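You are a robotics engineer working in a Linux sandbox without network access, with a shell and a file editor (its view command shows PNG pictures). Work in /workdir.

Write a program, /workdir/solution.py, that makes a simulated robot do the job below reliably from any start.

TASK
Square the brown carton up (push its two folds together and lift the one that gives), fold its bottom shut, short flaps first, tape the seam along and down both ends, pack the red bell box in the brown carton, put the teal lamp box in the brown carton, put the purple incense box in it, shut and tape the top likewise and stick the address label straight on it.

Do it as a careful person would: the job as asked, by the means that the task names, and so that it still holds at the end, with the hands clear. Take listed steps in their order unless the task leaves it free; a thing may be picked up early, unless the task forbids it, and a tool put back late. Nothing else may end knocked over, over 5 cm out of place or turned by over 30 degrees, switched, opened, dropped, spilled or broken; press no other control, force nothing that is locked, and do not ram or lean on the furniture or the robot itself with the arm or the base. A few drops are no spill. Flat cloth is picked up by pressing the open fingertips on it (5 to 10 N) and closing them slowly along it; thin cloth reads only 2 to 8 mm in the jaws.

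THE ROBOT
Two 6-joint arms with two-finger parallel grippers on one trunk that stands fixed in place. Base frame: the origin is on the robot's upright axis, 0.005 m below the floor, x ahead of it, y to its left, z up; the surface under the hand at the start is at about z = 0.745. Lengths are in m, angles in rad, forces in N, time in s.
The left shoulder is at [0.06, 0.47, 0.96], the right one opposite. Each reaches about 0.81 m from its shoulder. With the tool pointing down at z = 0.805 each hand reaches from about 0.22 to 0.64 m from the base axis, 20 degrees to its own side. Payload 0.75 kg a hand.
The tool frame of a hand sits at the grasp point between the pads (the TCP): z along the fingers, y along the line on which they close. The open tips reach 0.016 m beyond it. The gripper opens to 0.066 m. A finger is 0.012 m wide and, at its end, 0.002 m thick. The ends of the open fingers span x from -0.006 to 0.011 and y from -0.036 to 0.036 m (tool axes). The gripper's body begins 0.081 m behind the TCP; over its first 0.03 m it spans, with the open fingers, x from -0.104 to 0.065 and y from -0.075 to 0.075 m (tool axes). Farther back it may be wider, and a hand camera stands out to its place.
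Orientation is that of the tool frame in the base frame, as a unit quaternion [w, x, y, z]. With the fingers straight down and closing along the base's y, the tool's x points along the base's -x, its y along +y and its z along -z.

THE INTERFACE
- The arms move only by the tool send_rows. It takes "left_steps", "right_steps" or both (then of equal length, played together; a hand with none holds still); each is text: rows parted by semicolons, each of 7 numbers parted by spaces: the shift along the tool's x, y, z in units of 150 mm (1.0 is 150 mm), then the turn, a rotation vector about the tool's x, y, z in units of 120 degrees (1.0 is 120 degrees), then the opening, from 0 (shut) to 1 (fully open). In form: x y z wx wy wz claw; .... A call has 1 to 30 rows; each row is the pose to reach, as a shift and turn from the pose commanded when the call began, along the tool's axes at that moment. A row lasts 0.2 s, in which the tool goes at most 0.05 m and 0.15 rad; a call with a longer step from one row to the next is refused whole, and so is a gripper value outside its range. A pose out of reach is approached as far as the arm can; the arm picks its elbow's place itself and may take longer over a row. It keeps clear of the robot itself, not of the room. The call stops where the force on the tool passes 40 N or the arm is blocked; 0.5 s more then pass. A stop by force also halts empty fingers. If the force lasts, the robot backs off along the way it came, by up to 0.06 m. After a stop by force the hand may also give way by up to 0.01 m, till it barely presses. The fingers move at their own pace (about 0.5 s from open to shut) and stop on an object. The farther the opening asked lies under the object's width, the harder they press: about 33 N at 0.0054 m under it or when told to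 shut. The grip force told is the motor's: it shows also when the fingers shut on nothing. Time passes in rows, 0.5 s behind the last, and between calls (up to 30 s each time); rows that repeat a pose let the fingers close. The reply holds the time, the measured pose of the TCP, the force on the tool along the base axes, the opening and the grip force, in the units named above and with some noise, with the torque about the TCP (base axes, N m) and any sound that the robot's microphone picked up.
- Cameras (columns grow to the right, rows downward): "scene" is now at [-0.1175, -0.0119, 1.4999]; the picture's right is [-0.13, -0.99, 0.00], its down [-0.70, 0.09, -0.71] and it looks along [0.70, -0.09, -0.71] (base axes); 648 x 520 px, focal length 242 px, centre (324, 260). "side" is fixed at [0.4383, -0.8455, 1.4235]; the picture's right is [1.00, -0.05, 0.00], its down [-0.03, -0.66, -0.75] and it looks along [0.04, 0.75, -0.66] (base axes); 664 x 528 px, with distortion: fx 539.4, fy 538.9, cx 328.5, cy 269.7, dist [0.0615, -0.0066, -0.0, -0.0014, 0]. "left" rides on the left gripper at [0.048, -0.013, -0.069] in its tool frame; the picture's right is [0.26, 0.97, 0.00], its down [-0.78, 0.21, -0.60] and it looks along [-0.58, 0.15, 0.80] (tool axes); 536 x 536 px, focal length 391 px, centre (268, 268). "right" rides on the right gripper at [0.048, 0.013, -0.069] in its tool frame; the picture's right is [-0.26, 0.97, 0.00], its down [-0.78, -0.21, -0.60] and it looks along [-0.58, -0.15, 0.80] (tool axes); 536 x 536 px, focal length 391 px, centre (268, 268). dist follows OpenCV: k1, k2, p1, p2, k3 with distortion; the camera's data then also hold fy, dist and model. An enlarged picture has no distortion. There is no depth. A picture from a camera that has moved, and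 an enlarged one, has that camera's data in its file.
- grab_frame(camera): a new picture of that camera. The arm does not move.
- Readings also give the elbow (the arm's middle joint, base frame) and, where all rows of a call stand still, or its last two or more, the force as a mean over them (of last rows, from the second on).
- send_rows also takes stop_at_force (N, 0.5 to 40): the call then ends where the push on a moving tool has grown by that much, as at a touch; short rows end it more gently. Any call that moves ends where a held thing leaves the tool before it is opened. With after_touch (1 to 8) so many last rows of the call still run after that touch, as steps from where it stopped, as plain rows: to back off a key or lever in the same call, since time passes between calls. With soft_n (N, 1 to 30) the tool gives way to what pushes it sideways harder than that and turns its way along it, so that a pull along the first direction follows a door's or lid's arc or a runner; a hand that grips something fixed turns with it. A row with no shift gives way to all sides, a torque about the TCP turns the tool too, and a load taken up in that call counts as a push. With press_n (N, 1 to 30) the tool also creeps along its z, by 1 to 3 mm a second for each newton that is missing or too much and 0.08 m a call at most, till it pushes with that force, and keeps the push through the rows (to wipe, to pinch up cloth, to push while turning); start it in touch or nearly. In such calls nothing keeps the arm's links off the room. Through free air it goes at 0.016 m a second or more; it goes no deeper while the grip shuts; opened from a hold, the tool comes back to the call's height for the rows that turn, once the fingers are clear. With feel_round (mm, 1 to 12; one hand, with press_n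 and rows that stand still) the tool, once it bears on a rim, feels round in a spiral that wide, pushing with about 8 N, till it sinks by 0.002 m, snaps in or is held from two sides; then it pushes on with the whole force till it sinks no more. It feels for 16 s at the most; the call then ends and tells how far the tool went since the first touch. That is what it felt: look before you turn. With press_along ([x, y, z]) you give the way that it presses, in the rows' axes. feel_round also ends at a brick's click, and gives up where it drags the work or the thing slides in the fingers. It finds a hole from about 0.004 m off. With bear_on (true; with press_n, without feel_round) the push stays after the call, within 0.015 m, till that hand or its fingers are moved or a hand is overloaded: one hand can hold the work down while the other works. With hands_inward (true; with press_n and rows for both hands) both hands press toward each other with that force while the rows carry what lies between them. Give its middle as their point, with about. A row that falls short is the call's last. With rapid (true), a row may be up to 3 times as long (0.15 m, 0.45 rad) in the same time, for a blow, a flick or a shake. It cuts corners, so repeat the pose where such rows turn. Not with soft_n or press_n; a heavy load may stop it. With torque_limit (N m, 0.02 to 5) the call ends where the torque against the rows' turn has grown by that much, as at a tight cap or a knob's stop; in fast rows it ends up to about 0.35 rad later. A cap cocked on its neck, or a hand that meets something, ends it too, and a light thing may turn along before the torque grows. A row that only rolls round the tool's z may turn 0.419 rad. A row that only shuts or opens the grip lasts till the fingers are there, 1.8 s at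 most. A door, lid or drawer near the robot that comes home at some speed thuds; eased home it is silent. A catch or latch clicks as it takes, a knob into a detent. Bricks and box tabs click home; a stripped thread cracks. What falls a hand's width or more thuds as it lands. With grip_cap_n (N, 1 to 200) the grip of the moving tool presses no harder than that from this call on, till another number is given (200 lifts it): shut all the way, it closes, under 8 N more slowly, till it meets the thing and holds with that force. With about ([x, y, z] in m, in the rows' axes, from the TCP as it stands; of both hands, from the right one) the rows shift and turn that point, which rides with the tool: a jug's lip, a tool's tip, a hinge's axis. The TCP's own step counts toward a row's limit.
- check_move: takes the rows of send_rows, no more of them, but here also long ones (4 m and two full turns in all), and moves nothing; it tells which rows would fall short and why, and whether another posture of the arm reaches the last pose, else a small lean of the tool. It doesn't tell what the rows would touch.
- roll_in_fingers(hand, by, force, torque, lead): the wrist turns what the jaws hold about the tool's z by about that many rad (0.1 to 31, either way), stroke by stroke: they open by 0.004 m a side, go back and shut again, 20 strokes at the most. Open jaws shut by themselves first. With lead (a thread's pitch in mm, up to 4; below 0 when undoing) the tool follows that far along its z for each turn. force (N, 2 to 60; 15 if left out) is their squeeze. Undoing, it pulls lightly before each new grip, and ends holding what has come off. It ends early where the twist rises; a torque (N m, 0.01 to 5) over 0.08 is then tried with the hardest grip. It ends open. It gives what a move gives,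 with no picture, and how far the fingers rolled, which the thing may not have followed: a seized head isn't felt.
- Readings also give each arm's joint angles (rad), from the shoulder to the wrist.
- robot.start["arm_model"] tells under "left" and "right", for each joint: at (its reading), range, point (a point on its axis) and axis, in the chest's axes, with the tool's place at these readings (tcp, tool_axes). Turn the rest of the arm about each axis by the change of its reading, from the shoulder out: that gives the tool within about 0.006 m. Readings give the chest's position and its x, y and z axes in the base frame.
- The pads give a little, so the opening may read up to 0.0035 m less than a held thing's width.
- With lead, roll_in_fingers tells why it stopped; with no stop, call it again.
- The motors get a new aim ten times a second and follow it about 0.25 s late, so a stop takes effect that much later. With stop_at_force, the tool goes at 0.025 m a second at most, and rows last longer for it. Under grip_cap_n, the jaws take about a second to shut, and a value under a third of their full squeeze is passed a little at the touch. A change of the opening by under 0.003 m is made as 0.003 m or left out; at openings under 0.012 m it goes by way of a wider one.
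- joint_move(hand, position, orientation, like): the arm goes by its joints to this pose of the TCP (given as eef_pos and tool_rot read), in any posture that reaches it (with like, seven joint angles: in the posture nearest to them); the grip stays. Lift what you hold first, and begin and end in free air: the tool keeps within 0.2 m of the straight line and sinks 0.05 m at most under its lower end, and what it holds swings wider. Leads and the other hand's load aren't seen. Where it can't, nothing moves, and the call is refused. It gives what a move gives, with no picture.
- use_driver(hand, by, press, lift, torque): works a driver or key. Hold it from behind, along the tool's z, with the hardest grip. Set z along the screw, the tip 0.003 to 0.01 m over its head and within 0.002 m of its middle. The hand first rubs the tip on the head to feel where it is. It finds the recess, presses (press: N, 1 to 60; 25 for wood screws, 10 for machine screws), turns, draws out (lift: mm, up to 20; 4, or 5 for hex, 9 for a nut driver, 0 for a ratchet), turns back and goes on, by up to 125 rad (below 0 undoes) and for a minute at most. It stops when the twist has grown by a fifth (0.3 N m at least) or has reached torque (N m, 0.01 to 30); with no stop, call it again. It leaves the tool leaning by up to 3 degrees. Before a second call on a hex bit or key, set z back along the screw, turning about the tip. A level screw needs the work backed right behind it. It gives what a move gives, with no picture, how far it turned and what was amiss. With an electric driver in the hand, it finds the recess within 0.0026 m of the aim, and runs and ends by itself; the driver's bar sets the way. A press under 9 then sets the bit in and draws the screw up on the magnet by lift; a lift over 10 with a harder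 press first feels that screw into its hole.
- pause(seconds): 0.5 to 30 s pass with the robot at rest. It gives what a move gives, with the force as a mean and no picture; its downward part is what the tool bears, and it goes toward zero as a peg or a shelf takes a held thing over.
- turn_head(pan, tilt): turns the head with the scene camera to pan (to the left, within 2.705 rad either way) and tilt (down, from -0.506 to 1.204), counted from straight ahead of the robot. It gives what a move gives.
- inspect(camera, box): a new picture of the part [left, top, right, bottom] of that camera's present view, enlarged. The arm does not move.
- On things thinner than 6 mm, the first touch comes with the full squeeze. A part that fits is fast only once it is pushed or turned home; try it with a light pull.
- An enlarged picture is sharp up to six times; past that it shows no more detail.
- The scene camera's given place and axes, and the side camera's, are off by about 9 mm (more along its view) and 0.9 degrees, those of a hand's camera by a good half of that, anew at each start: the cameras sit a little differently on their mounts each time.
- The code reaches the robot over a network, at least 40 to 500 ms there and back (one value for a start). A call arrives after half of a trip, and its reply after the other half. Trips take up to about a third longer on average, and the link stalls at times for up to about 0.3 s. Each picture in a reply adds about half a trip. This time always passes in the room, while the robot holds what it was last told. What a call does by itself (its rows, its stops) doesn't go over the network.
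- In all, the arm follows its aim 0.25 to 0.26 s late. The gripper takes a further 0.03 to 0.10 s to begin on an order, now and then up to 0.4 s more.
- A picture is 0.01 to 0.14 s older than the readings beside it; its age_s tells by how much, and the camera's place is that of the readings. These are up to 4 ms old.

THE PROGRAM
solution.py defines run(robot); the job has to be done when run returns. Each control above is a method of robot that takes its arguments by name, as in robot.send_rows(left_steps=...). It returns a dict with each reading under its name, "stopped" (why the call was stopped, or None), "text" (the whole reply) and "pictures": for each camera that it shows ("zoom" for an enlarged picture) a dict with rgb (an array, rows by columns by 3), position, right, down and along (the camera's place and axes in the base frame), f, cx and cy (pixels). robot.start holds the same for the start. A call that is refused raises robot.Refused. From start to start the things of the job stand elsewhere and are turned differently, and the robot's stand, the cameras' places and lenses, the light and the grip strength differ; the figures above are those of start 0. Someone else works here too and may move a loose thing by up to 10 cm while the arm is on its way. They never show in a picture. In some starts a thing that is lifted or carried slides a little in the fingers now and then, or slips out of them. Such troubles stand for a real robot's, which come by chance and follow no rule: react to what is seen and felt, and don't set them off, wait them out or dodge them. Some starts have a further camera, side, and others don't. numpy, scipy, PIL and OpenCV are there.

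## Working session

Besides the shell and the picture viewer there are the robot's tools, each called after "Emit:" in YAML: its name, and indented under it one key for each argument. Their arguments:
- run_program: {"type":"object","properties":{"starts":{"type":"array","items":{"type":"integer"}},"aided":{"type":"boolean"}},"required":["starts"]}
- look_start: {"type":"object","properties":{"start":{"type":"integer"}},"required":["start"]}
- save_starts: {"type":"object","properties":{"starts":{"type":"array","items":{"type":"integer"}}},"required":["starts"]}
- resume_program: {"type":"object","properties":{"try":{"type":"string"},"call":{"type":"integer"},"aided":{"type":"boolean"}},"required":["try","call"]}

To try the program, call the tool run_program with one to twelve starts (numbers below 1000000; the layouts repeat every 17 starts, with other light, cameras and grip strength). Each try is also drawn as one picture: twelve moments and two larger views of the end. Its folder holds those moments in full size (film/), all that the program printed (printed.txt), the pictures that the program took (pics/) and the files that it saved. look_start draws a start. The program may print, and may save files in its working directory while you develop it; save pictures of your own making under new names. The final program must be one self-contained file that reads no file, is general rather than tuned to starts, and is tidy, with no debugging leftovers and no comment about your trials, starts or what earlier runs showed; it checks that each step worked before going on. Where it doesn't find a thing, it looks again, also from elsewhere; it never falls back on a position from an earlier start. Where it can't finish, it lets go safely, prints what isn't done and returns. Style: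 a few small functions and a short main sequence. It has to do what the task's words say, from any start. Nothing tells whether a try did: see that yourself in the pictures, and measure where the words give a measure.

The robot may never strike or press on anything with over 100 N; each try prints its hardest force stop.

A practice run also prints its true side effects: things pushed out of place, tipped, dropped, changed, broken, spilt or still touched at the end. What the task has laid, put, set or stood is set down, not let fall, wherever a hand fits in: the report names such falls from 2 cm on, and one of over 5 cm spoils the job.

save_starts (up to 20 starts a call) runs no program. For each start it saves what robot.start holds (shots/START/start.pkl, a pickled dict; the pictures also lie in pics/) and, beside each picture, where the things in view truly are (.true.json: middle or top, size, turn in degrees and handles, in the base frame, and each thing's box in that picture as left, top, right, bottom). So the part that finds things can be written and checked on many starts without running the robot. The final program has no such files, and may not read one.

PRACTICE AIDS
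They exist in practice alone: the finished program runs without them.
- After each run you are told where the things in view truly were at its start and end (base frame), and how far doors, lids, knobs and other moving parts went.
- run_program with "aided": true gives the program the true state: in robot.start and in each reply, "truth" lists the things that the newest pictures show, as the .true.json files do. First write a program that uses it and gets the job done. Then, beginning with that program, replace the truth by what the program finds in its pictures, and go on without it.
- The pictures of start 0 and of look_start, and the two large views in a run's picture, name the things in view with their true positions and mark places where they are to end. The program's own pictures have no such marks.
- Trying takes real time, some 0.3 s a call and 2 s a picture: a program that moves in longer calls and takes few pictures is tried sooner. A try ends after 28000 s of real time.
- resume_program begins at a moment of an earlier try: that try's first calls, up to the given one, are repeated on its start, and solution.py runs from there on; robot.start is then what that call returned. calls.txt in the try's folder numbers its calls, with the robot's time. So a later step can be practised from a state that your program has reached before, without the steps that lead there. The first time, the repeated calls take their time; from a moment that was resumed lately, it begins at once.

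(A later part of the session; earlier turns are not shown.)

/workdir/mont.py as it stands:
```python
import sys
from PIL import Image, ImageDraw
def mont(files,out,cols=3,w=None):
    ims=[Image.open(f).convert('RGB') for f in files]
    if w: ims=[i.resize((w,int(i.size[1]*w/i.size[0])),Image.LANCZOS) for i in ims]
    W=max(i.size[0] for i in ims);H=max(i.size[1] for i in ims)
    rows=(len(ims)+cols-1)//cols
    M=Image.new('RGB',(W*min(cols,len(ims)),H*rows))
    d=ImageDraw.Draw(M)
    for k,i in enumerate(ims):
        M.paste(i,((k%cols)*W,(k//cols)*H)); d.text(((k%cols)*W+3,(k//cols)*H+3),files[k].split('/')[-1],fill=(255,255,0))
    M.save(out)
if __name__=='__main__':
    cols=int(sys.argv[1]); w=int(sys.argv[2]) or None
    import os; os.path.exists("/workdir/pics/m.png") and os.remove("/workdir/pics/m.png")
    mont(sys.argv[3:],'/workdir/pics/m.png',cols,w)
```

```bash
cd /workdir && grep -n "^def \|^class \|^    def " dev/stages.py dev/core.py dev/sight.py
```

```text
dev/stages.py:5:def find_item(body, item, guess, reach=0.11):
dev/stages.py:11:def find_gun(body, guess):
dev/stages.py:15:def find_lying(body, guess, angles):
dev/stages.py:22:def find_standing(body, guess, upper, angles=(90,)):
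dev/stages.py:29:def find_folding(body, guess):
dev/stages.py:30:    def shape(top, near, far):
dev/stages.py:38:def approach(find, found, hover):
dev/stages.py:48:def survey(body):
dev/stages.py:66:def find_order(body, guess):
dev/stages.py:75:def gun_blocks(gun):
dev/stages.py:79:def has_room(body, top, angle=90):
dev/stages.py:86:def spots(body, height):
dev/stages.py:97:def slide_flat(body, goal):
dev/stages.py:99:    def pressing(mat, height, force, pull=0):
dev/stages.py:112:def at_folds(mat, stance, angle, force=0.0, gap=0.0):
dev/stages.py:126:def push_open(body, stance, force):
dev/stages.py:128:    def hover(mat, angle):
dev/stages.py:132:    def lead(*angles):
dev/stages.py:155:def flat_places(body):
dev/stages.py:163:def square(body):
dev/stages.py:176:def stand_up(body, plan):
dev/stages.py:180:    def on_wall(top, grip, sidle=min(sidle, 0), pitch=0):
dev/stages.py:195:def stand_at(body, goal):
dev/stages.py:204:def shear(body, spot, peak=150):
dev/stages.py:206:    def on_flaps(top, angle, grip, height=0.0):
dev/stages.py:210:    def skewed(angles):
dev/stages.py:221:def set_square(body):
dev/stages.py:223:    def stand_by(body, spot):
dev/stages.py:227:    def work_at(double, spot):
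dev/stages.py:242:def push_home(body, arm, touch):
dev/stages.py:247:def push_along(body):
dev/stages.py:249:    def at_end(top, gap):
dev/stages.py:257:def tip_over(body, mat):
dev/stages.py:261:    def clamp(pivot, angle, gap, force):
dev/stages.py:278:def turn_upright(body):
dev/stages.py:280:    def work_at(double, spot):
dev/stages.py:286:    def turn_by(body, mat):
dev/stages.py:297:def fold_short(body, top):
dev/stages.py:314:def overbend(body, top):
dev/stages.py:323:def fold_long(body, top, arm, pitch, angle):
dev/stages.py:325:    def on_flap(angle, grip, out=0.099):
dev/stages.py:334:def askew(arm, wrist):
dev/stages.py:340:def hold_shut(body):
dev/stages.py:342:    def at_far_wall(top, gap):
dev/stages.py:360:def fold_flaps(body):
dev/stages.py:382:def carry(arm, gun):
dev/stages.py:388:def held_gun(droop):
dev/stages.py:393:def slid(arm):
dev/stages.py:398:def on_handle(gun, twist, grip):
dev/stages.py:402:def lift_gun(body):
dev/stages.py:403:    def lift(body, gun, twist):
dev/stages.py:412:    def hover(gun):
dev/stages.py:424:def show_gun(body, pitch=-22):
dev/stages.py:428:def take_gun(body):
dev/stages.py:438:def find_held_gun(body):
dev/stages.py:448:def pried(arm):
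dev/stages.py:453:def swung_gun(arm, swing):
dev/stages.py:457:def rolling(body, tilt, u, height, swing, pace, push=(0, 0)):
dev/stages.py:465:def roll(body, *rows, tilt=0):
dev/stages.py:472:def tape_right_half(body, tilt):
dev/stages.py:488:def tape_left_end(body, stance):
dev/stages.py:510:def tear_off(body):
dev/stages.py:522:def lift_left(body, *shift):
dev/stages.py:527:def tape_left_half(body):
dev/stages.py:538:def lay_tape(body):
dev/stages.py:553:def lower_gun(body, twist):
dev/stages.py:565:def return_gun(body):
dev/stages.py:567:    def draw(body, twist):
dev/stages.py:579:def tape(body):
dev/stages.py:594:def seal(body):
dev/stages.py:604:def draw_near(body, place, height):
dev/stages.py:606:    def draw(body, stance):
dev/stages.py:616:def pick(body, arm, item, found, grasps, further):
dev/stages.py:618:    def plan(found, grasp):
dev/stages.py:626:    def hover(*found):
dev/stages.py:643:def pass_on(body, item, guess, grasps):
dev/stages.py:645:    def further(grasp, bite, pitch, _):
dev/stages.py:649:    def bring(body):
dev/stages.py:660:def put_in(body, item):
dev/stages.py:664:    def further(grasp, bite, pitch, height):
dev/stages.py:675:def relay_place(body):
dev/stages.py:679:def pack(body):
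dev/stages.py:693:def on_label(point, direction, pitch, grip=0):
dev/stages.py:697:def peel_label(body, flap):
dev/stages.py:707:def dab_label(body, flap):
dev/stages.py:721:def stick_label(body):
dev/stages.py:739:def let_go(body):
dev/stages.py:749:def run(robot):
dev/core.py:16:class Failed(Exception):
dev/core.py:22:def norm(v):
dev/core.py:26:def unit(v):
dev/core.py:30:def turn(vector):
dev/core.py:35:def rot(axis, degrees):
dev/core.py:39:def rotvec(R):
dev/core.py:43:def frame(z, y):
dev/core.py:50:def aimed(direction, pitch):
dev/core.py:56:class Place(NamedTuple):
dev/core.py:63:    def at(self, u, v, w=0.0):
dev/core.py:66:    def shifted(self, u, v, w=0.0, yaw=0.0):
dev/core.py:69:    def turned(self, axis, degrees):
dev/core.py:72:    def nudged(self, change):
dev/core.py:76:    def __matmul__(self, inner):
dev/core.py:79:    def within(self, outer):
dev/core.py:82:    def block(self, low, high):
dev/core.py:90:def clearance(centres, radii, blocks):
dev/core.py:127:class Way(NamedTuple):
dev/core.py:135:    def moved(self, shift, pace=FAST):
dev/core.py:139:def tips(point, R, grip, pace=FAST, push=np.zeros(3), finger=0):
dev/core.py:144:def rows_between(a, b):
dev/core.py:148:def between(a, b, rows):
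dev/core.py:154:class Arm:
dev/core.py:158:    def __init__(self, name, reply):
dev/core.py:168:    def read(self, reply):
dev/core.py:176:    def halt(self):
dev/core.py:181:    def reach(self, p, R):
dev/core.py:185:    def pose(self):
dev/core.py:189:    def lag(self):
dev/core.py:193:    def goal(self):
dev/core.py:196:    def chain(self, q):
dev/core.py:208:    def angles(self, p, R, before):
dev/core.py:224:    def room(self, p, R, q, planning=True):
dev/core.py:231:    def posture(self, ways):
dev/core.py:238:    def balls(self, q, loaded=True):
dev/core.py:246:    def commands(self, q, push):
dev/core.py:264:class Body:
dev/core.py:268:    def __init__(self, robot):
dev/core.py:278:    def call(self, control, **arguments):
dev/core.py:286:    def check(self, holds, trouble):
dev/core.py:290:    def forget(self, *names):
dev/core.py:293:    def other(self, arm):
dev/core.py:296:    def rehearse(self, step, *arguments):
dev/core.py:305:    def choose(self, step, options, ample=0.012):
dev/core.py:319:    def best(self, step, options, ample=0.012):
dev/core.py:322:    def insist(self, arm, step, *arguments):
dev/core.py:330:    def withdraw(self, arm):
dev/core.py:341:    def gaps(self, arm, q, working=False):
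dev/core.py:349:    def route(self, arm, last):
dev/core.py:372:    def enter(self, arm, ways):
dev/core.py:379:    def visit(self, arm, ways):
dev/core.py:383:    def enter_both(self, pairs):
dev/core.py:387:    def park(self, arm):
dev/core.py:390:    def swing(self, arm, last):
dev/core.py:401:    def turn_joints(self, arm, q):
dev/core.py:404:    def settle(self, arm, stopped=False):
dev/core.py:412:    def allow(self, arm, p, R, q):
dev/core.py:420:    def move(self, ways):
dev/core.py:435:    def go(self, arm, *ways):
dev/core.py:438:    def together(self, pairs):
dev/core.py:441:    def follow(self, parts):
dev/core.py:451:    def open(self, arm, grip, force=200):
dev/core.py:457:    def ease(self, arm):
dev/core.py:462:    def wait(self, seconds):
dev/core.py:466:    def send(self, commands, **options):
dev/core.py:491:    def recover(self, blocked):
dev/core.py:499:def cut_rows(commands):
dev/core.py:501:    def length(arm, a, b):
dev/sight.py:15:class Item(NamedTuple):
dev/sight.py:28:def standing(place, length, width, height):
dev/sight.py:32:def ring(place, radius):
dev/sight.py:36:def carton_shape(top, angle=90, upper=OPEN, lower=OPEN):
dev/sight.py:50:def mouth(mat, angle):
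dev/sight.py:56:def lying_shape(mat, angle, lower=OPEN):
dev/sight.py:60:def flat_shape(mat):
dev/sight.py:64:def item_shape(item, place, height):
dev/sight.py:70:def label_shape(label):
dev/sight.py:74:def feeder_shape(label):
dev/sight.py:78:def board_shape(board):
dev/sight.py:82:def gun_shape(gun):
dev/sight.py:90:class View(NamedTuple):
dev/sight.py:99:    def pixels(self, points):
dev/sight.py:103:    def scale(self, point):
dev/sight.py:107:    def slopes(self, blur):
dev/sight.py:113:    def only(self, hue):
dev/sight.py:121:    def beyond(self, point):
dev/sight.py:128:def outline(view, blocks, hiders):
dev/sight.py:150:def on_blocks(blocks, owners, spots):
dev/sight.py:155:class Edges:
dev/sight.py:158:    def __init__(self, view, blocks, hiders, reach):
dev/sight.py:175:    def misfit(self, view, blocks):
dev/sight.py:181:def search(view, shape, guess, reach, yaw, forms):
dev/sight.py:207:def refine(view, shape, place, form, hiders, free):
dev/sight.py:209:    def changed(x):
dev/sight.py:220:class Worker(Body):
dev/sight.py:223:    def __init__(self, robot):
dev/sight.py:231:    def take(self, control, **arguments):
dev/sight.py:238:    def lens(self, arm, q):
dev/sight.py:242:    def corrected(self, view):
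dev/sight.py:245:    def zoom(self, blocks, margin):
dev/sight.py:255:    def peek(self, arm, blocks, _):
dev/sight.py:265:    def viewpoints(self, arm, target, count):
dev/sight.py:279:    def fit(self, view, shape, guess, reach, yaw, forms=((),), free=range(6)):
dev/sight.py:294:    def sees(self, shape, guess, reach, yaw):
dev/sight.py:298:    def find(self, name, shape, guess, reach, yaw, forms=((),), hue=None, free=(0, 1, 5)):
dev/sight.py:317:def fit_flat(body, view, mat):
dev/sight.py:323:def sightings(body, arm, mat):
dev/sight.py:335:def calibrate(body, mat):
dev/sight.py:343:    def adopt(x):
dev/sight.py:350:    def misfits(x):
```

```bash
cd /workdir && sed -n 378,602p dev/stages.py; ls runs/115_start108/pics/*.png | tail -20; sed -n 180,270p runs/115_start108/calls.txt | tr '\n' ';'
```

```text
GUN_BALLS = np.array([[-0.045, 0, 0, 0.02], [0.02, 0, 0, 0.02], [0.17, -0.015, 0, 0.034], [0.21, -0.02, 0, 0.034]]
                     + [[*ROLL + 0.022 * rot(Z, angle) @ X, 0.032] for angle in range(0, 360, 60)])


def carry(arm, gun):
    """Note how the gun sits in the tool's axes."""
    arm.gun, arm.weight = gun, 4.0
    arm.load = np.column_stack([gun.p + GUN_BALLS[:, :3] @ gun.R.T, GUN_BALLS[:, 3]])


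def held_gun(droop):
    R = rot(Y, -droop) @ np.diag([1.0, -1, -1])
    return Place(np.array([0.003, 0, 0.013]) - R @ [0.038, 0, -0.013], R)


def slid(arm):
    """How far the gun has slid forward in the jaws."""
    return 0.038 - (np.array([0.003, 0, 0.013]) - arm.gun.p) @ arm.gun.u


def on_handle(gun, twist, grip):
    return tips(gun.at(0.038, 0, -0.018), rot(Z, twist) @ aimed(-gun.u, 90), grip, SLOW)


def lift_gun(body):
    def lift(body, gun, twist):
        arm, grasp = body.right, on_handle(gun, twist, 0.8)
        body.enter(arm, [grasp.moved(0.06 * Z), grasp])
        body.forget("gun", "roll")
        body.go(arm, grasp, grasp._replace(grip=0))
        carry(arm, held_gun(0))
        body.go(arm, arm.goal.moved(0.06 * Z, SLOW), arm.goal.moved(0.2 * Z, STEADY))
        carry(arm, held_gun(25))

    def hover(gun):
        body.blocks.update(gun_blocks(gun))
        twist = body.choose(lambda double, twist: lift(double, gun, twist), TWISTS)
        body.enter(body.right, [on_handle(gun, twist, 0.8).moved(height * Z) for height in (0.06, 0)])
        return twist

    (gun,), twist = approach(partial(find_gun, body), [body.gun], hover)
    if norm(gun.p - body.gun.p) > 0.03:
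        body.gun = gun
    lift(body, gun, twist)


def show_gun(body, pitch=-22):
    body.enter(body.right, [tips(np.r_[body.top.at(0.25, 0)[:2], 1.15], aimed(body.top.v, pitch), 0)])


def take_gun(body):
    """Take the gun by its handle and let it swing in a light grip till it hangs nose down."""
    arm = body.right
    body.insist(arm, lift_gun)
    show_gun(body, -33)
    for squeeze in (26, 20, 15, 12, 9.5, 200):
        body.send({arm: [arm.aim] * 4}, grip_cap_n=squeeze)
    carry(arm, held_gun(-14))


def find_held_gun(body):
    arm = body.right
    show_gun(body)
    body.check(arm.width > 0.012, "the tape gun is not in the hand")
    side, = body.find("tape gun in the hand", lambda side: gun_shape(side.turned(X, -90)), (arm.pose @ arm.gun).turned(X, 90), 0.02, 20)
    carry(arm, side.turned(X, -90).within(arm.pose))
    body.check(abs(slid(arm)) < 0.012, "the tape gun has slid in the hand")
    arm.held = arm.width / JAWS


def pried(arm):
    """By how many degrees a wall twists the gun, which shows in how far it pries the jaws apart."""
    return np.interp(arm.width - arm.held * JAWS, (0, 0.003, 0.01), (0, 10.5, 28))


def swung_gun(arm, swing):
    return arm.gun.shifted(0.038, 0, 0, -pried(arm) * np.trunc(swing / 60)).shifted(-0.038, 0)


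def rolling(body, tilt, u, height, swing, pace, push=(0, 0)):
    """The roller in the seam's plane, with the gun's nose swung toward the carton's right end, where it strays in a weak grip."""
    top, gun = body.top, swung_gun(body.right, swing)
    stray = np.interp(body.right.strength, (21, 29), (0.012, -0.002)) * (swing > 50)
    R = rot(top.u, -tilt) @ rot(top.v, -swing) @ frame(-top.v, top.u) @ gun.R.T
    return Way(top.at(u, -stray, height + CARD / 2) - R @ gun.at(*ROLLER), R, 0, pace, push[0] * top.u + push[1] * Z)


def roll(body, *rows, tilt=0):
    """Lead the roller, and count how often tape is heard to come off the roll."""
    before = body.heard.count("rip")
    body.go(body.right, *[rolling(body, tilt, *row) for row in rows])
    return body.heard.count("rip") - before if body.robot else np.inf


def tape_right_half(body, tilt):
    """Press the roller on the right end till the tape takes, which may shift the carton, and roll up and on to the middle."""
    arm, swing = body.right, -66 if body.lower == SHUT else -72
    roll(body, (0.22, 0.04, -20, FAST), (WALL + 0.02, -0.04, swing, STEADY), (WALL + 0.002, -0.04, swing, SLOW), tilt=tilt)
    for force in np.array([7.5, 10, 14]) * np.interp(arm.strength, (21, 31), (0.72, 1)):
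        if roll(body, (WALL, -0.04, swing, SLOW, (-force, 0)), tilt=tilt) or body.heard:
            break
    for _ in range(2):
        if roll(body, (WALL, -0.002, -74, 0.0025, (-force - 0.5, 0)), tilt=tilt):
            break
    body.top = body.top.shifted(min(0, (arm.pose @ swung_gun(arm, swing)).shifted(*ROLLER).within(body.top).p[0] - WALL), 0)
    roll(body, (WALL, 0.012, -73, 0.0025, (-4, 0)), (WALL + 0.005, 0.036, -60, SLOW), tilt=tilt)
    rips = len(body.heard) + roll(body, (0.11, 0.026, -2, STEADY))
    return rips >= 2 and roll(body, *[(u, ROLLER_RADIUS, -2, 0.0025, (0, -9)) for u in (0.11, 0)]) >= 4


def tape_left_end(body, stance):
    """The left hand presses on the far flap while the roller bites into the left end till the tape takes, and goes down."""
    (tilt, u, yaw, pitch), top = stance, body.top
    press = tips(top.at(u, 0.066, 0.004), aimed(rot(Z, -yaw) @ top.u, pitch) @ rot(Z, -30), 0, SLOW, -17 * Z)
    roll(body, (-END, 0.024, 0, SLOW))
    roll(body, (-WALL, 0.026, 35, STEADY), (-WALL - 0.008, 0.008, 56, STEADY), tilt=tilt)
    body.visit(body.left, [press.moved(0.03 * Z + 0.01 * (top.v - top.u)), press])
    body.ease(body.left)
    bite, stuck = 0.003, 0
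    for depth in (0.007, 0.035):
        whole, bite = "snap" not in body.heard, bite + 0.002
        for _ in range(18):
            twist = pried(body.right)
            rips = roll(body, (bite - WALL, min(0.0006 * twist, 0.011) - depth, 67 + 150 * bite + min(0.7 * twist, 7), 0.002), tilt=tilt)
            if rips or twist > 25:
                break
            bite += 0.003 if pried(body.right) < 2.5 else 0.001
        stuck += whole and rips > 0
    roll(body, (-WALL - 0.004, -depth, 66, 0.002), tilt=tilt)
    return stuck == 2


def tear_off(body):
    """The stretched arm cannot lift the gun: its wrist tears the tape and swings the weight inward, before shoulder and elbow follow."""
    arm = body.right
    turns = [(0, 0, 0, 0, 0), (30, 0, 0, 0, 0), (30, -45, 0, 0, -1), (30, -60, -8, -2, 4), (20, -60, -8, -7, 4),
             (10, -60, -8, -15, 6), (5, -45, -4, -28, 8), (0, -30, 0, -27, 20)]
    tilt, yaw, *joints = np.radians(np.vstack([np.linspace(a, b, 13) for a, b in zip(turns, turns[1:])])).T
    wrist = arm.chain(arm.target + np.transpose(joints) @ np.eye(6)[:3])[4]
    R = turn(np.outer(yaw, Z)) @ turn(np.outer(tilt, body.top.u)) @ arm.goal.R
    body.turn_joints(arm, np.clip(arm.angles(wrist + HAND * R[..., 2], R, arm.target), LOWEST + 0.04, HIGHEST - 0.04))
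    roll(body, (0.1, 0.13, 0, STEADY))


def lift_left(body, *shift):
    body.go(body.left, body.left.goal.moved(body.top.R @ shift))
    body.park(body.left)


def tape_left_half(body):
    lift_left(body, -0.03, 0, 0.04)
    rips = sum(roll(body, (u + 0.0035 * pried(body.right), ROLLER_RADIUS, -2, 0.0025, (0, -9))) for u in (-0.08, -0.106))
    stance = body.choose(tape_left_end, itertools.product((0, -6, 6, -12, 12), (-0.07, -0.085), (35, 43, 27), (38, 30)))
    try:
        return tape_left_end(body, stance) and rips >= 4
    finally:
        lift_left(body, -0.01, 0.01, 0.03)
        tear_off(body)


def lay_tape(body):
    """Lay one unbroken strip up the right end, along the seam and down the left end, while the left hand holds the flaps."""
    with suppress(Failed):
        find_held_gun(body)
        find_standing(body, body.top, FOLDED)
        body.heard = []
        if body.best(tape_right_half, (0, 4, 8, 12), 0.002) and tape_left_half(body):
            return True
    with suppress(Failed):
        body.go(body.right, body.right.goal.moved(0.06 * Z, STEADY))
    show_gun(body)
    lift_left(body, 0, 0, 0.07)
    return False


def lower_gun(body, twist):
    arm, grasp = body.right, on_handle(body.gun.shifted(0.005 - slid(body.right), 0), twist, 0)
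    hanging = arm.load
    carry(arm, held_gun(25))
    arm.load = np.vstack([hanging, arm.load])
    body.enter(arm, [grasp.moved(0.2 * Z), grasp])
    arm.load = np.zeros((0, 4))
    body.go(arm, grasp.moved(0.08 * Z, STEADY), grasp.moved(0.003 * Z, SLOW))
    arm.weight = 0.0
    body.go(arm, grasp._replace(grip=0.8).moved(0.1 * Z, STEADY))


def return_gun(body):
    """Lay the gun back on its board, and draw it into its place if it has come down beside it."""
    def draw(body, twist):
        grasp, home = on_handle(gun, twist, 0.8), on_handle(body.gun, twist, 0.8)
        body.visit(body.right, [grasp.moved(0.1 * Z), grasp, home._replace(grip=0), home.moved(0.1 * Z, STEADY)])

    body.best(lower_gun, TWISTS)
    gun, = find_gun(body, body.gun)
    if max(norm(gun.at(u, 0) - body.gun.at(u, 0)) for u in (0, 0.2)) > 0.025:
        body.best(draw, TWISTS)
        gun, = find_gun(body, body.gun)
    body.blocks.update(gun_blocks(gun))


def tape(body):
    """Tape the folded flaps. Where a strip fails, push the carton back to its spot and begin again with a fresh grasp."""
    for _ in range(5):
        hold_shut(body)
        take_gun(body)
        taped = lay_tape(body)
        return_gun(body)
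        if taped:
            return find_standing(body, body.top, FOLDED)
        if abs(find_folding(body, body.top).within(body.spot).p[0]) > 0.015 and body.rehearse(push_along) > 0:
            push_along(body)
            body.top = body.spot
    raise Failed("the tape does not take")


def seal(body):
    fold_flaps(body)
    tape(body)


# ---------------------------------------------------------------- packing

ASIDE = 0.13

runs/115_start108/pics/122_zoom.png
runs/115_start108/pics/130_zoom.png
runs/115_start108/pics/149_zoom.png
runs/115_start108/pics/150_zoom.png
runs/115_start108/pics/165_zoom.png
runs/115_start108/pics/186_zoom.png
runs/115_start108/pics/211_zoom.png
runs/115_start108/pics/234_zoom.png
runs/115_start108/pics/240_zoom.png
runs/115_start108/pics/246_zoom.png
runs/115_start108/pics/264_zoom.png
runs/115_start108/pics/265_zoom.png
runs/115_start108/pics/310_zoom.png
runs/115_start108/pics/311_zoom.png
runs/115_start108/pics/312_zoom.png
runs/115_start108/pics/316_right.png
runs/115_start108/pics/328_zoom.png
runs/115_start108/pics/329_zoom.png
runs/115_start108/pics/330_zoom.png
runs/115_start108/pics/334_right.png
180 634.7 s send_rows;181 637.7 s send_rows;182 638.6 s joint_move;183 641.5 s send_rows;184 642.6 s send_rows;185 649.4 s send_rows;186 651.7 s send_rows;187 652.8 s send_rows;188 657.1 s send_rows;189 658.0 s joint_move;190 660.7 s send_rows;191 661.8 s send_rows;192 665.1 s send_rows;193 670.0 s send_rows;194 685.7 s pause;195 688.2 s send_rows;196 689.3 s send_rows;197 690.4 s send_rows;198 693.3 s send_rows;199 693.5 s inspect;200 695.7 s send_rows;201 701.6 s send_rows;202 702.5 s joint_move;203 709.2 s send_rows;204 710.6 s send_rows;205 710.8 s inspect;206 712.7 s send_rows;207 719.5 s send_rows;208 723.2 s send_rows;209 724.1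 s joint_move;210 724.3 s inspect;211 726.7 s send_rows;212 727.6 s joint_move;213 730.3 s send_rows;214 731.4 s send_rows;215 732.3 s send_rows;216 737.6 s send_rows;217 744.3 s send_rows;218 746.0 s send_rows;219 746.9 s joint_move;220 748.4 s send_rows;221 749.9 s send_rows;222 751.4 s send_rows;223 752.9 s send_rows;224 754.4 s send_rows;225 755.9 s send_rows;226 757.6 s send_rows;227 758.5 s joint_move;228 758.7 s inspect;229 759.5 s inspect;230 766.5 s send_rows;231 767.4 s send_rows;232 770.7 s send_rows;233 775.4 s send_rows;234 779.7 s send_rows;235 786.4 s send_rows;236 791.1 s send_rows;237 792.6 s send_rows;238 798.5 s send_rows;239 799.4 s joint_move;240 806.1 s send_rows;241 807.2 s send_rows;242 810.1 s send_rows;243 811.9 s send_rows;244 816.6 s send_rows;245 817.9 s send_rows;246 824.6 s send_rows;247 825.7 s send_rows;248 826.6 s joint_move;249 828.9 s send_rows;250 829.8 s send_rows;251 835.5 s send_rows;252 836.8 s send_rows;253 841.1 s send_rows;254 843.6 s send_rows;255 845.2 s send_rows;256 851.9 s send_rows;257 853.4 s send_rows;258 854.3 s joint_move;259 861.0 s send_rows;260 867.8 s send_rows;261 874.5 s send_rows;262 875.4 s send_rows;263 881.1 s send_rows;264 887.8 s send_rows;265 889.9 s send_rows;266 890.8 s joint_move;267 896.5 s send_rows;268 897.6 s send_rows;269 900.1 s send_rows;270 900.3 s inspect;
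```

```bash
cd /workdir && python3 mont.py 4 400 $(ls runs/115_start108/pics/*.png | tail -16)
```

```text
(no output)
```

View /workdir/pics/m.png

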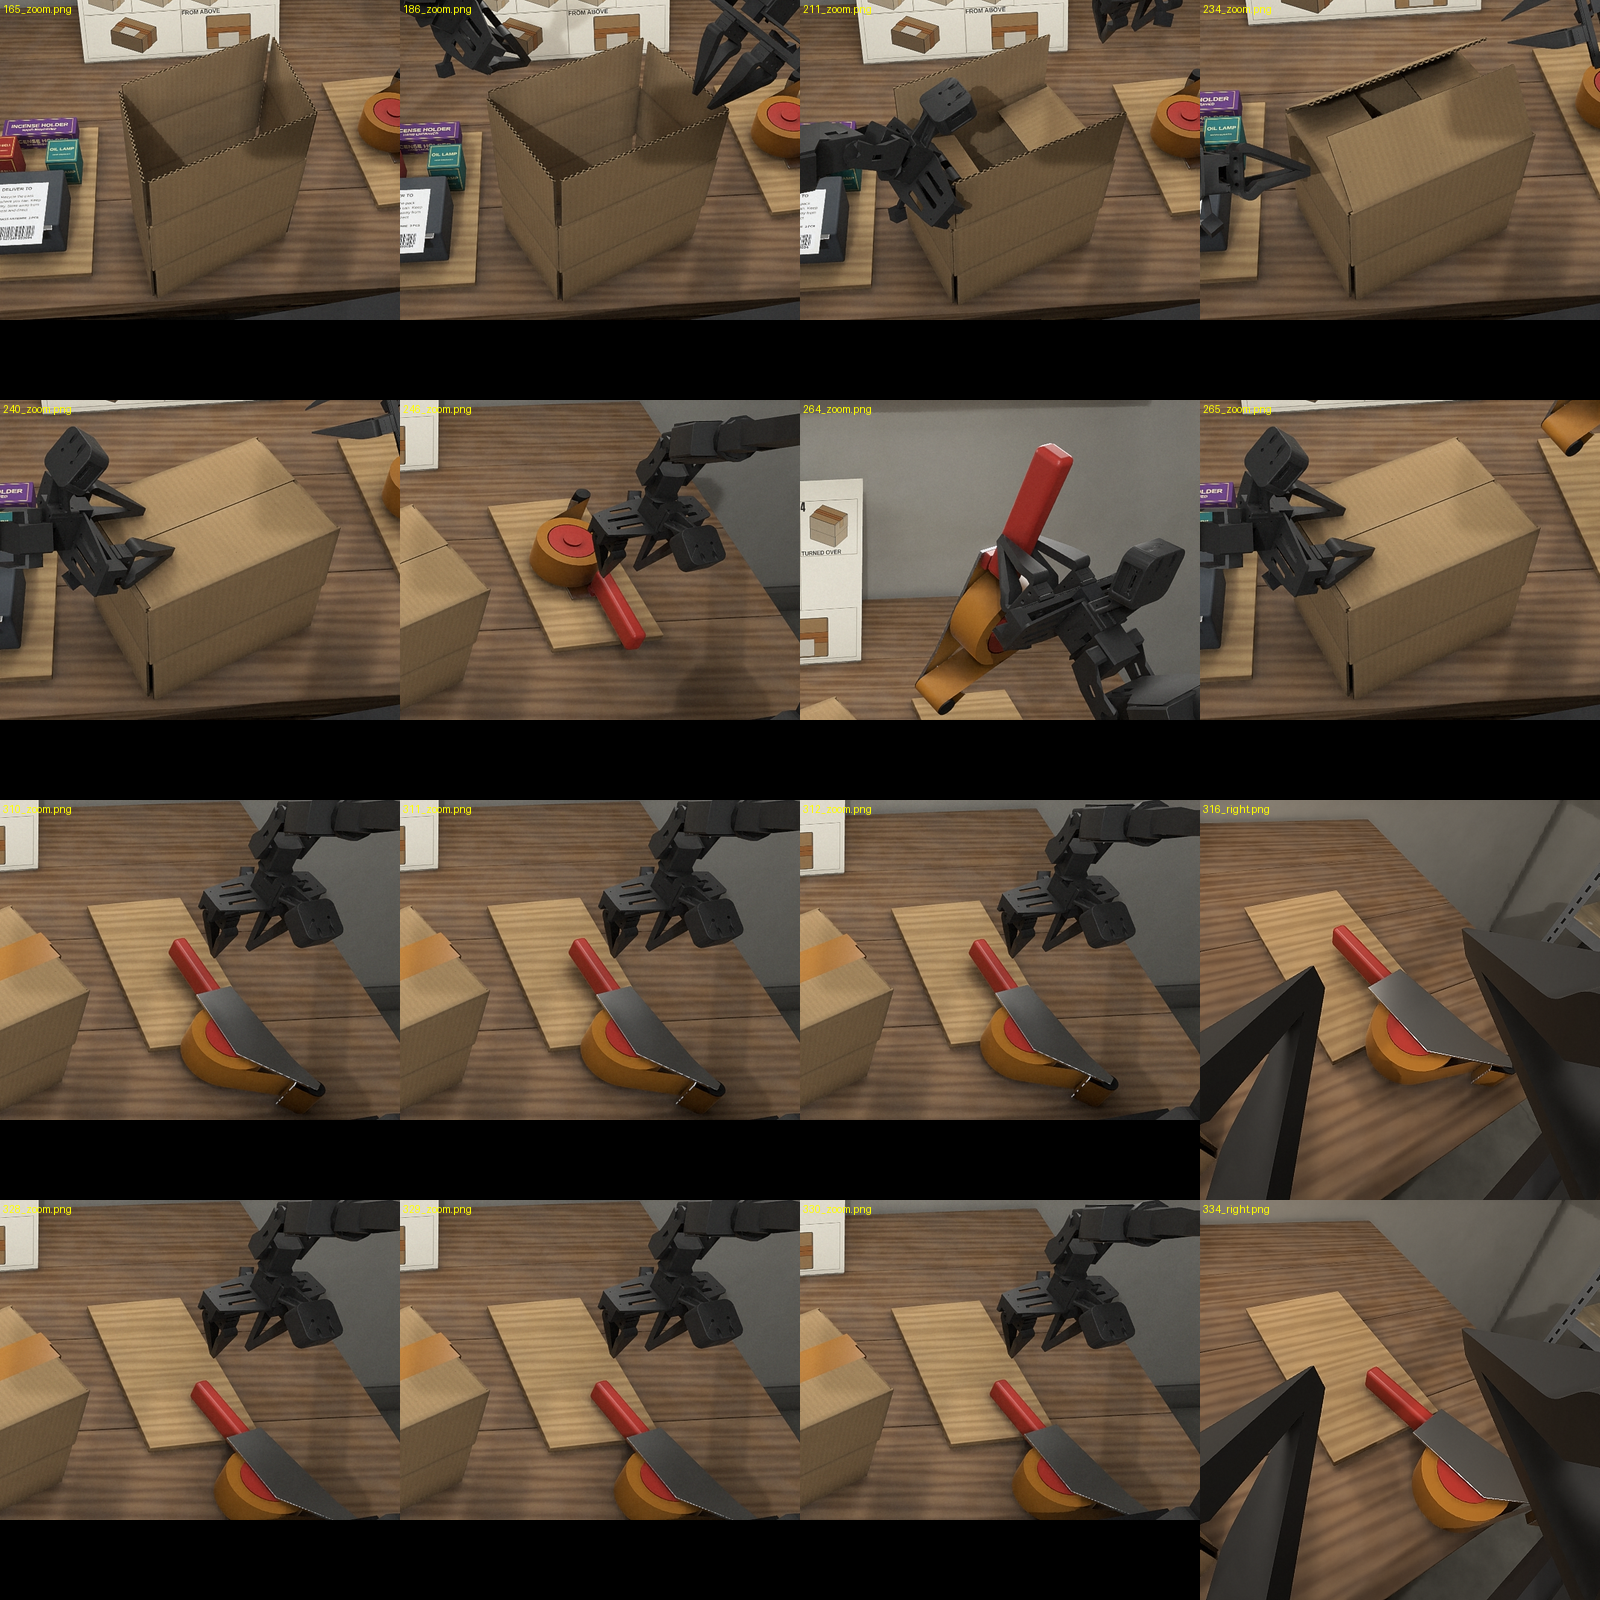

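```bash
cd /workdir && sed -n 170,270p runs/115_start113/calls.txt | tr '\n' ';'; ls runs/115_start113/film; python3 mont.py 4 400 $(ls runs/115_start113/pics/*.png | tail -8) $(ls runs/115_start113/film/* | tail -4)
```

```text
170 665.0 s send_rows;171 666.3 s send_rows;172 673.1 s send_rows;173 675.1 s send_rows;174 676.3 s joint_move;175 677.9 s joint_move;176 688.9 s pause;177 691.0 s send_rows;178 696.0 s send_rows;179 696.4 s inspect;180 698.7 s send_rows;181 705.9 s send_rows;182 708.9 s send_rows;183 710.0 s joint_move;184 712.9 s send_rows;185 714.3 s send_rows;186 720.6 s send_rows;187 723.0 s send_rows;188 724.7 s send_rows;189 728.0 s send_rows;190 729.1 s joint_move;191 732.1 s send_rows;192 733.4 s send_rows;193 737.0 s send_rows;194 742.1 s send_rows;195 758.0 s pause;196 760.8 s send_rows;197 762.1 s send_rows;198 763.8 s send_rows;199 767.0 s send_rows;200 767.4 s inspect;201 770.0 s send_rows;202 776.2 s send_rows;203 777.4 s joint_move;204 784.4 s send_rows;205 786.0 s send_rows;206 786.4 s inspect;207 789.2 s send_rows;208 796.1 s send_rows;209 798.6 s send_rows;210 799.8 s joint_move;211 800.2 s inspect;212 803.1 s send_rows;213 804.2 s joint_move;214 807.4 s send_rows;215 808.9 s send_rows;216 810.1 s send_rows;217 815.6 s send_rows;218 822.4 s send_rows;219 823.6 s joint_move;220 824.8 s joint_move;221 831.8 s send_rows;222 833.6 s send_rows;223 834.7 s joint_move;224 840.3 s send_rows;225 842.6 s send_rows;226 845.4 s send_rows;227 847.8 s send_rows;228 853.4 s send_rows;229 854.5 s joint_move;230 855.8 s send_rows;231 858.2 s send_rows;232 864.3 s send_rows;233 865.5 s joint_move;00_0s.png
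01_26s.png
02_71s.png
03_131s.png
04_196s.png
05_256s.png
06_307s.png
07_413s.png
08_491s.png
09_620s.png
10_728s.png
11_866s.png
```

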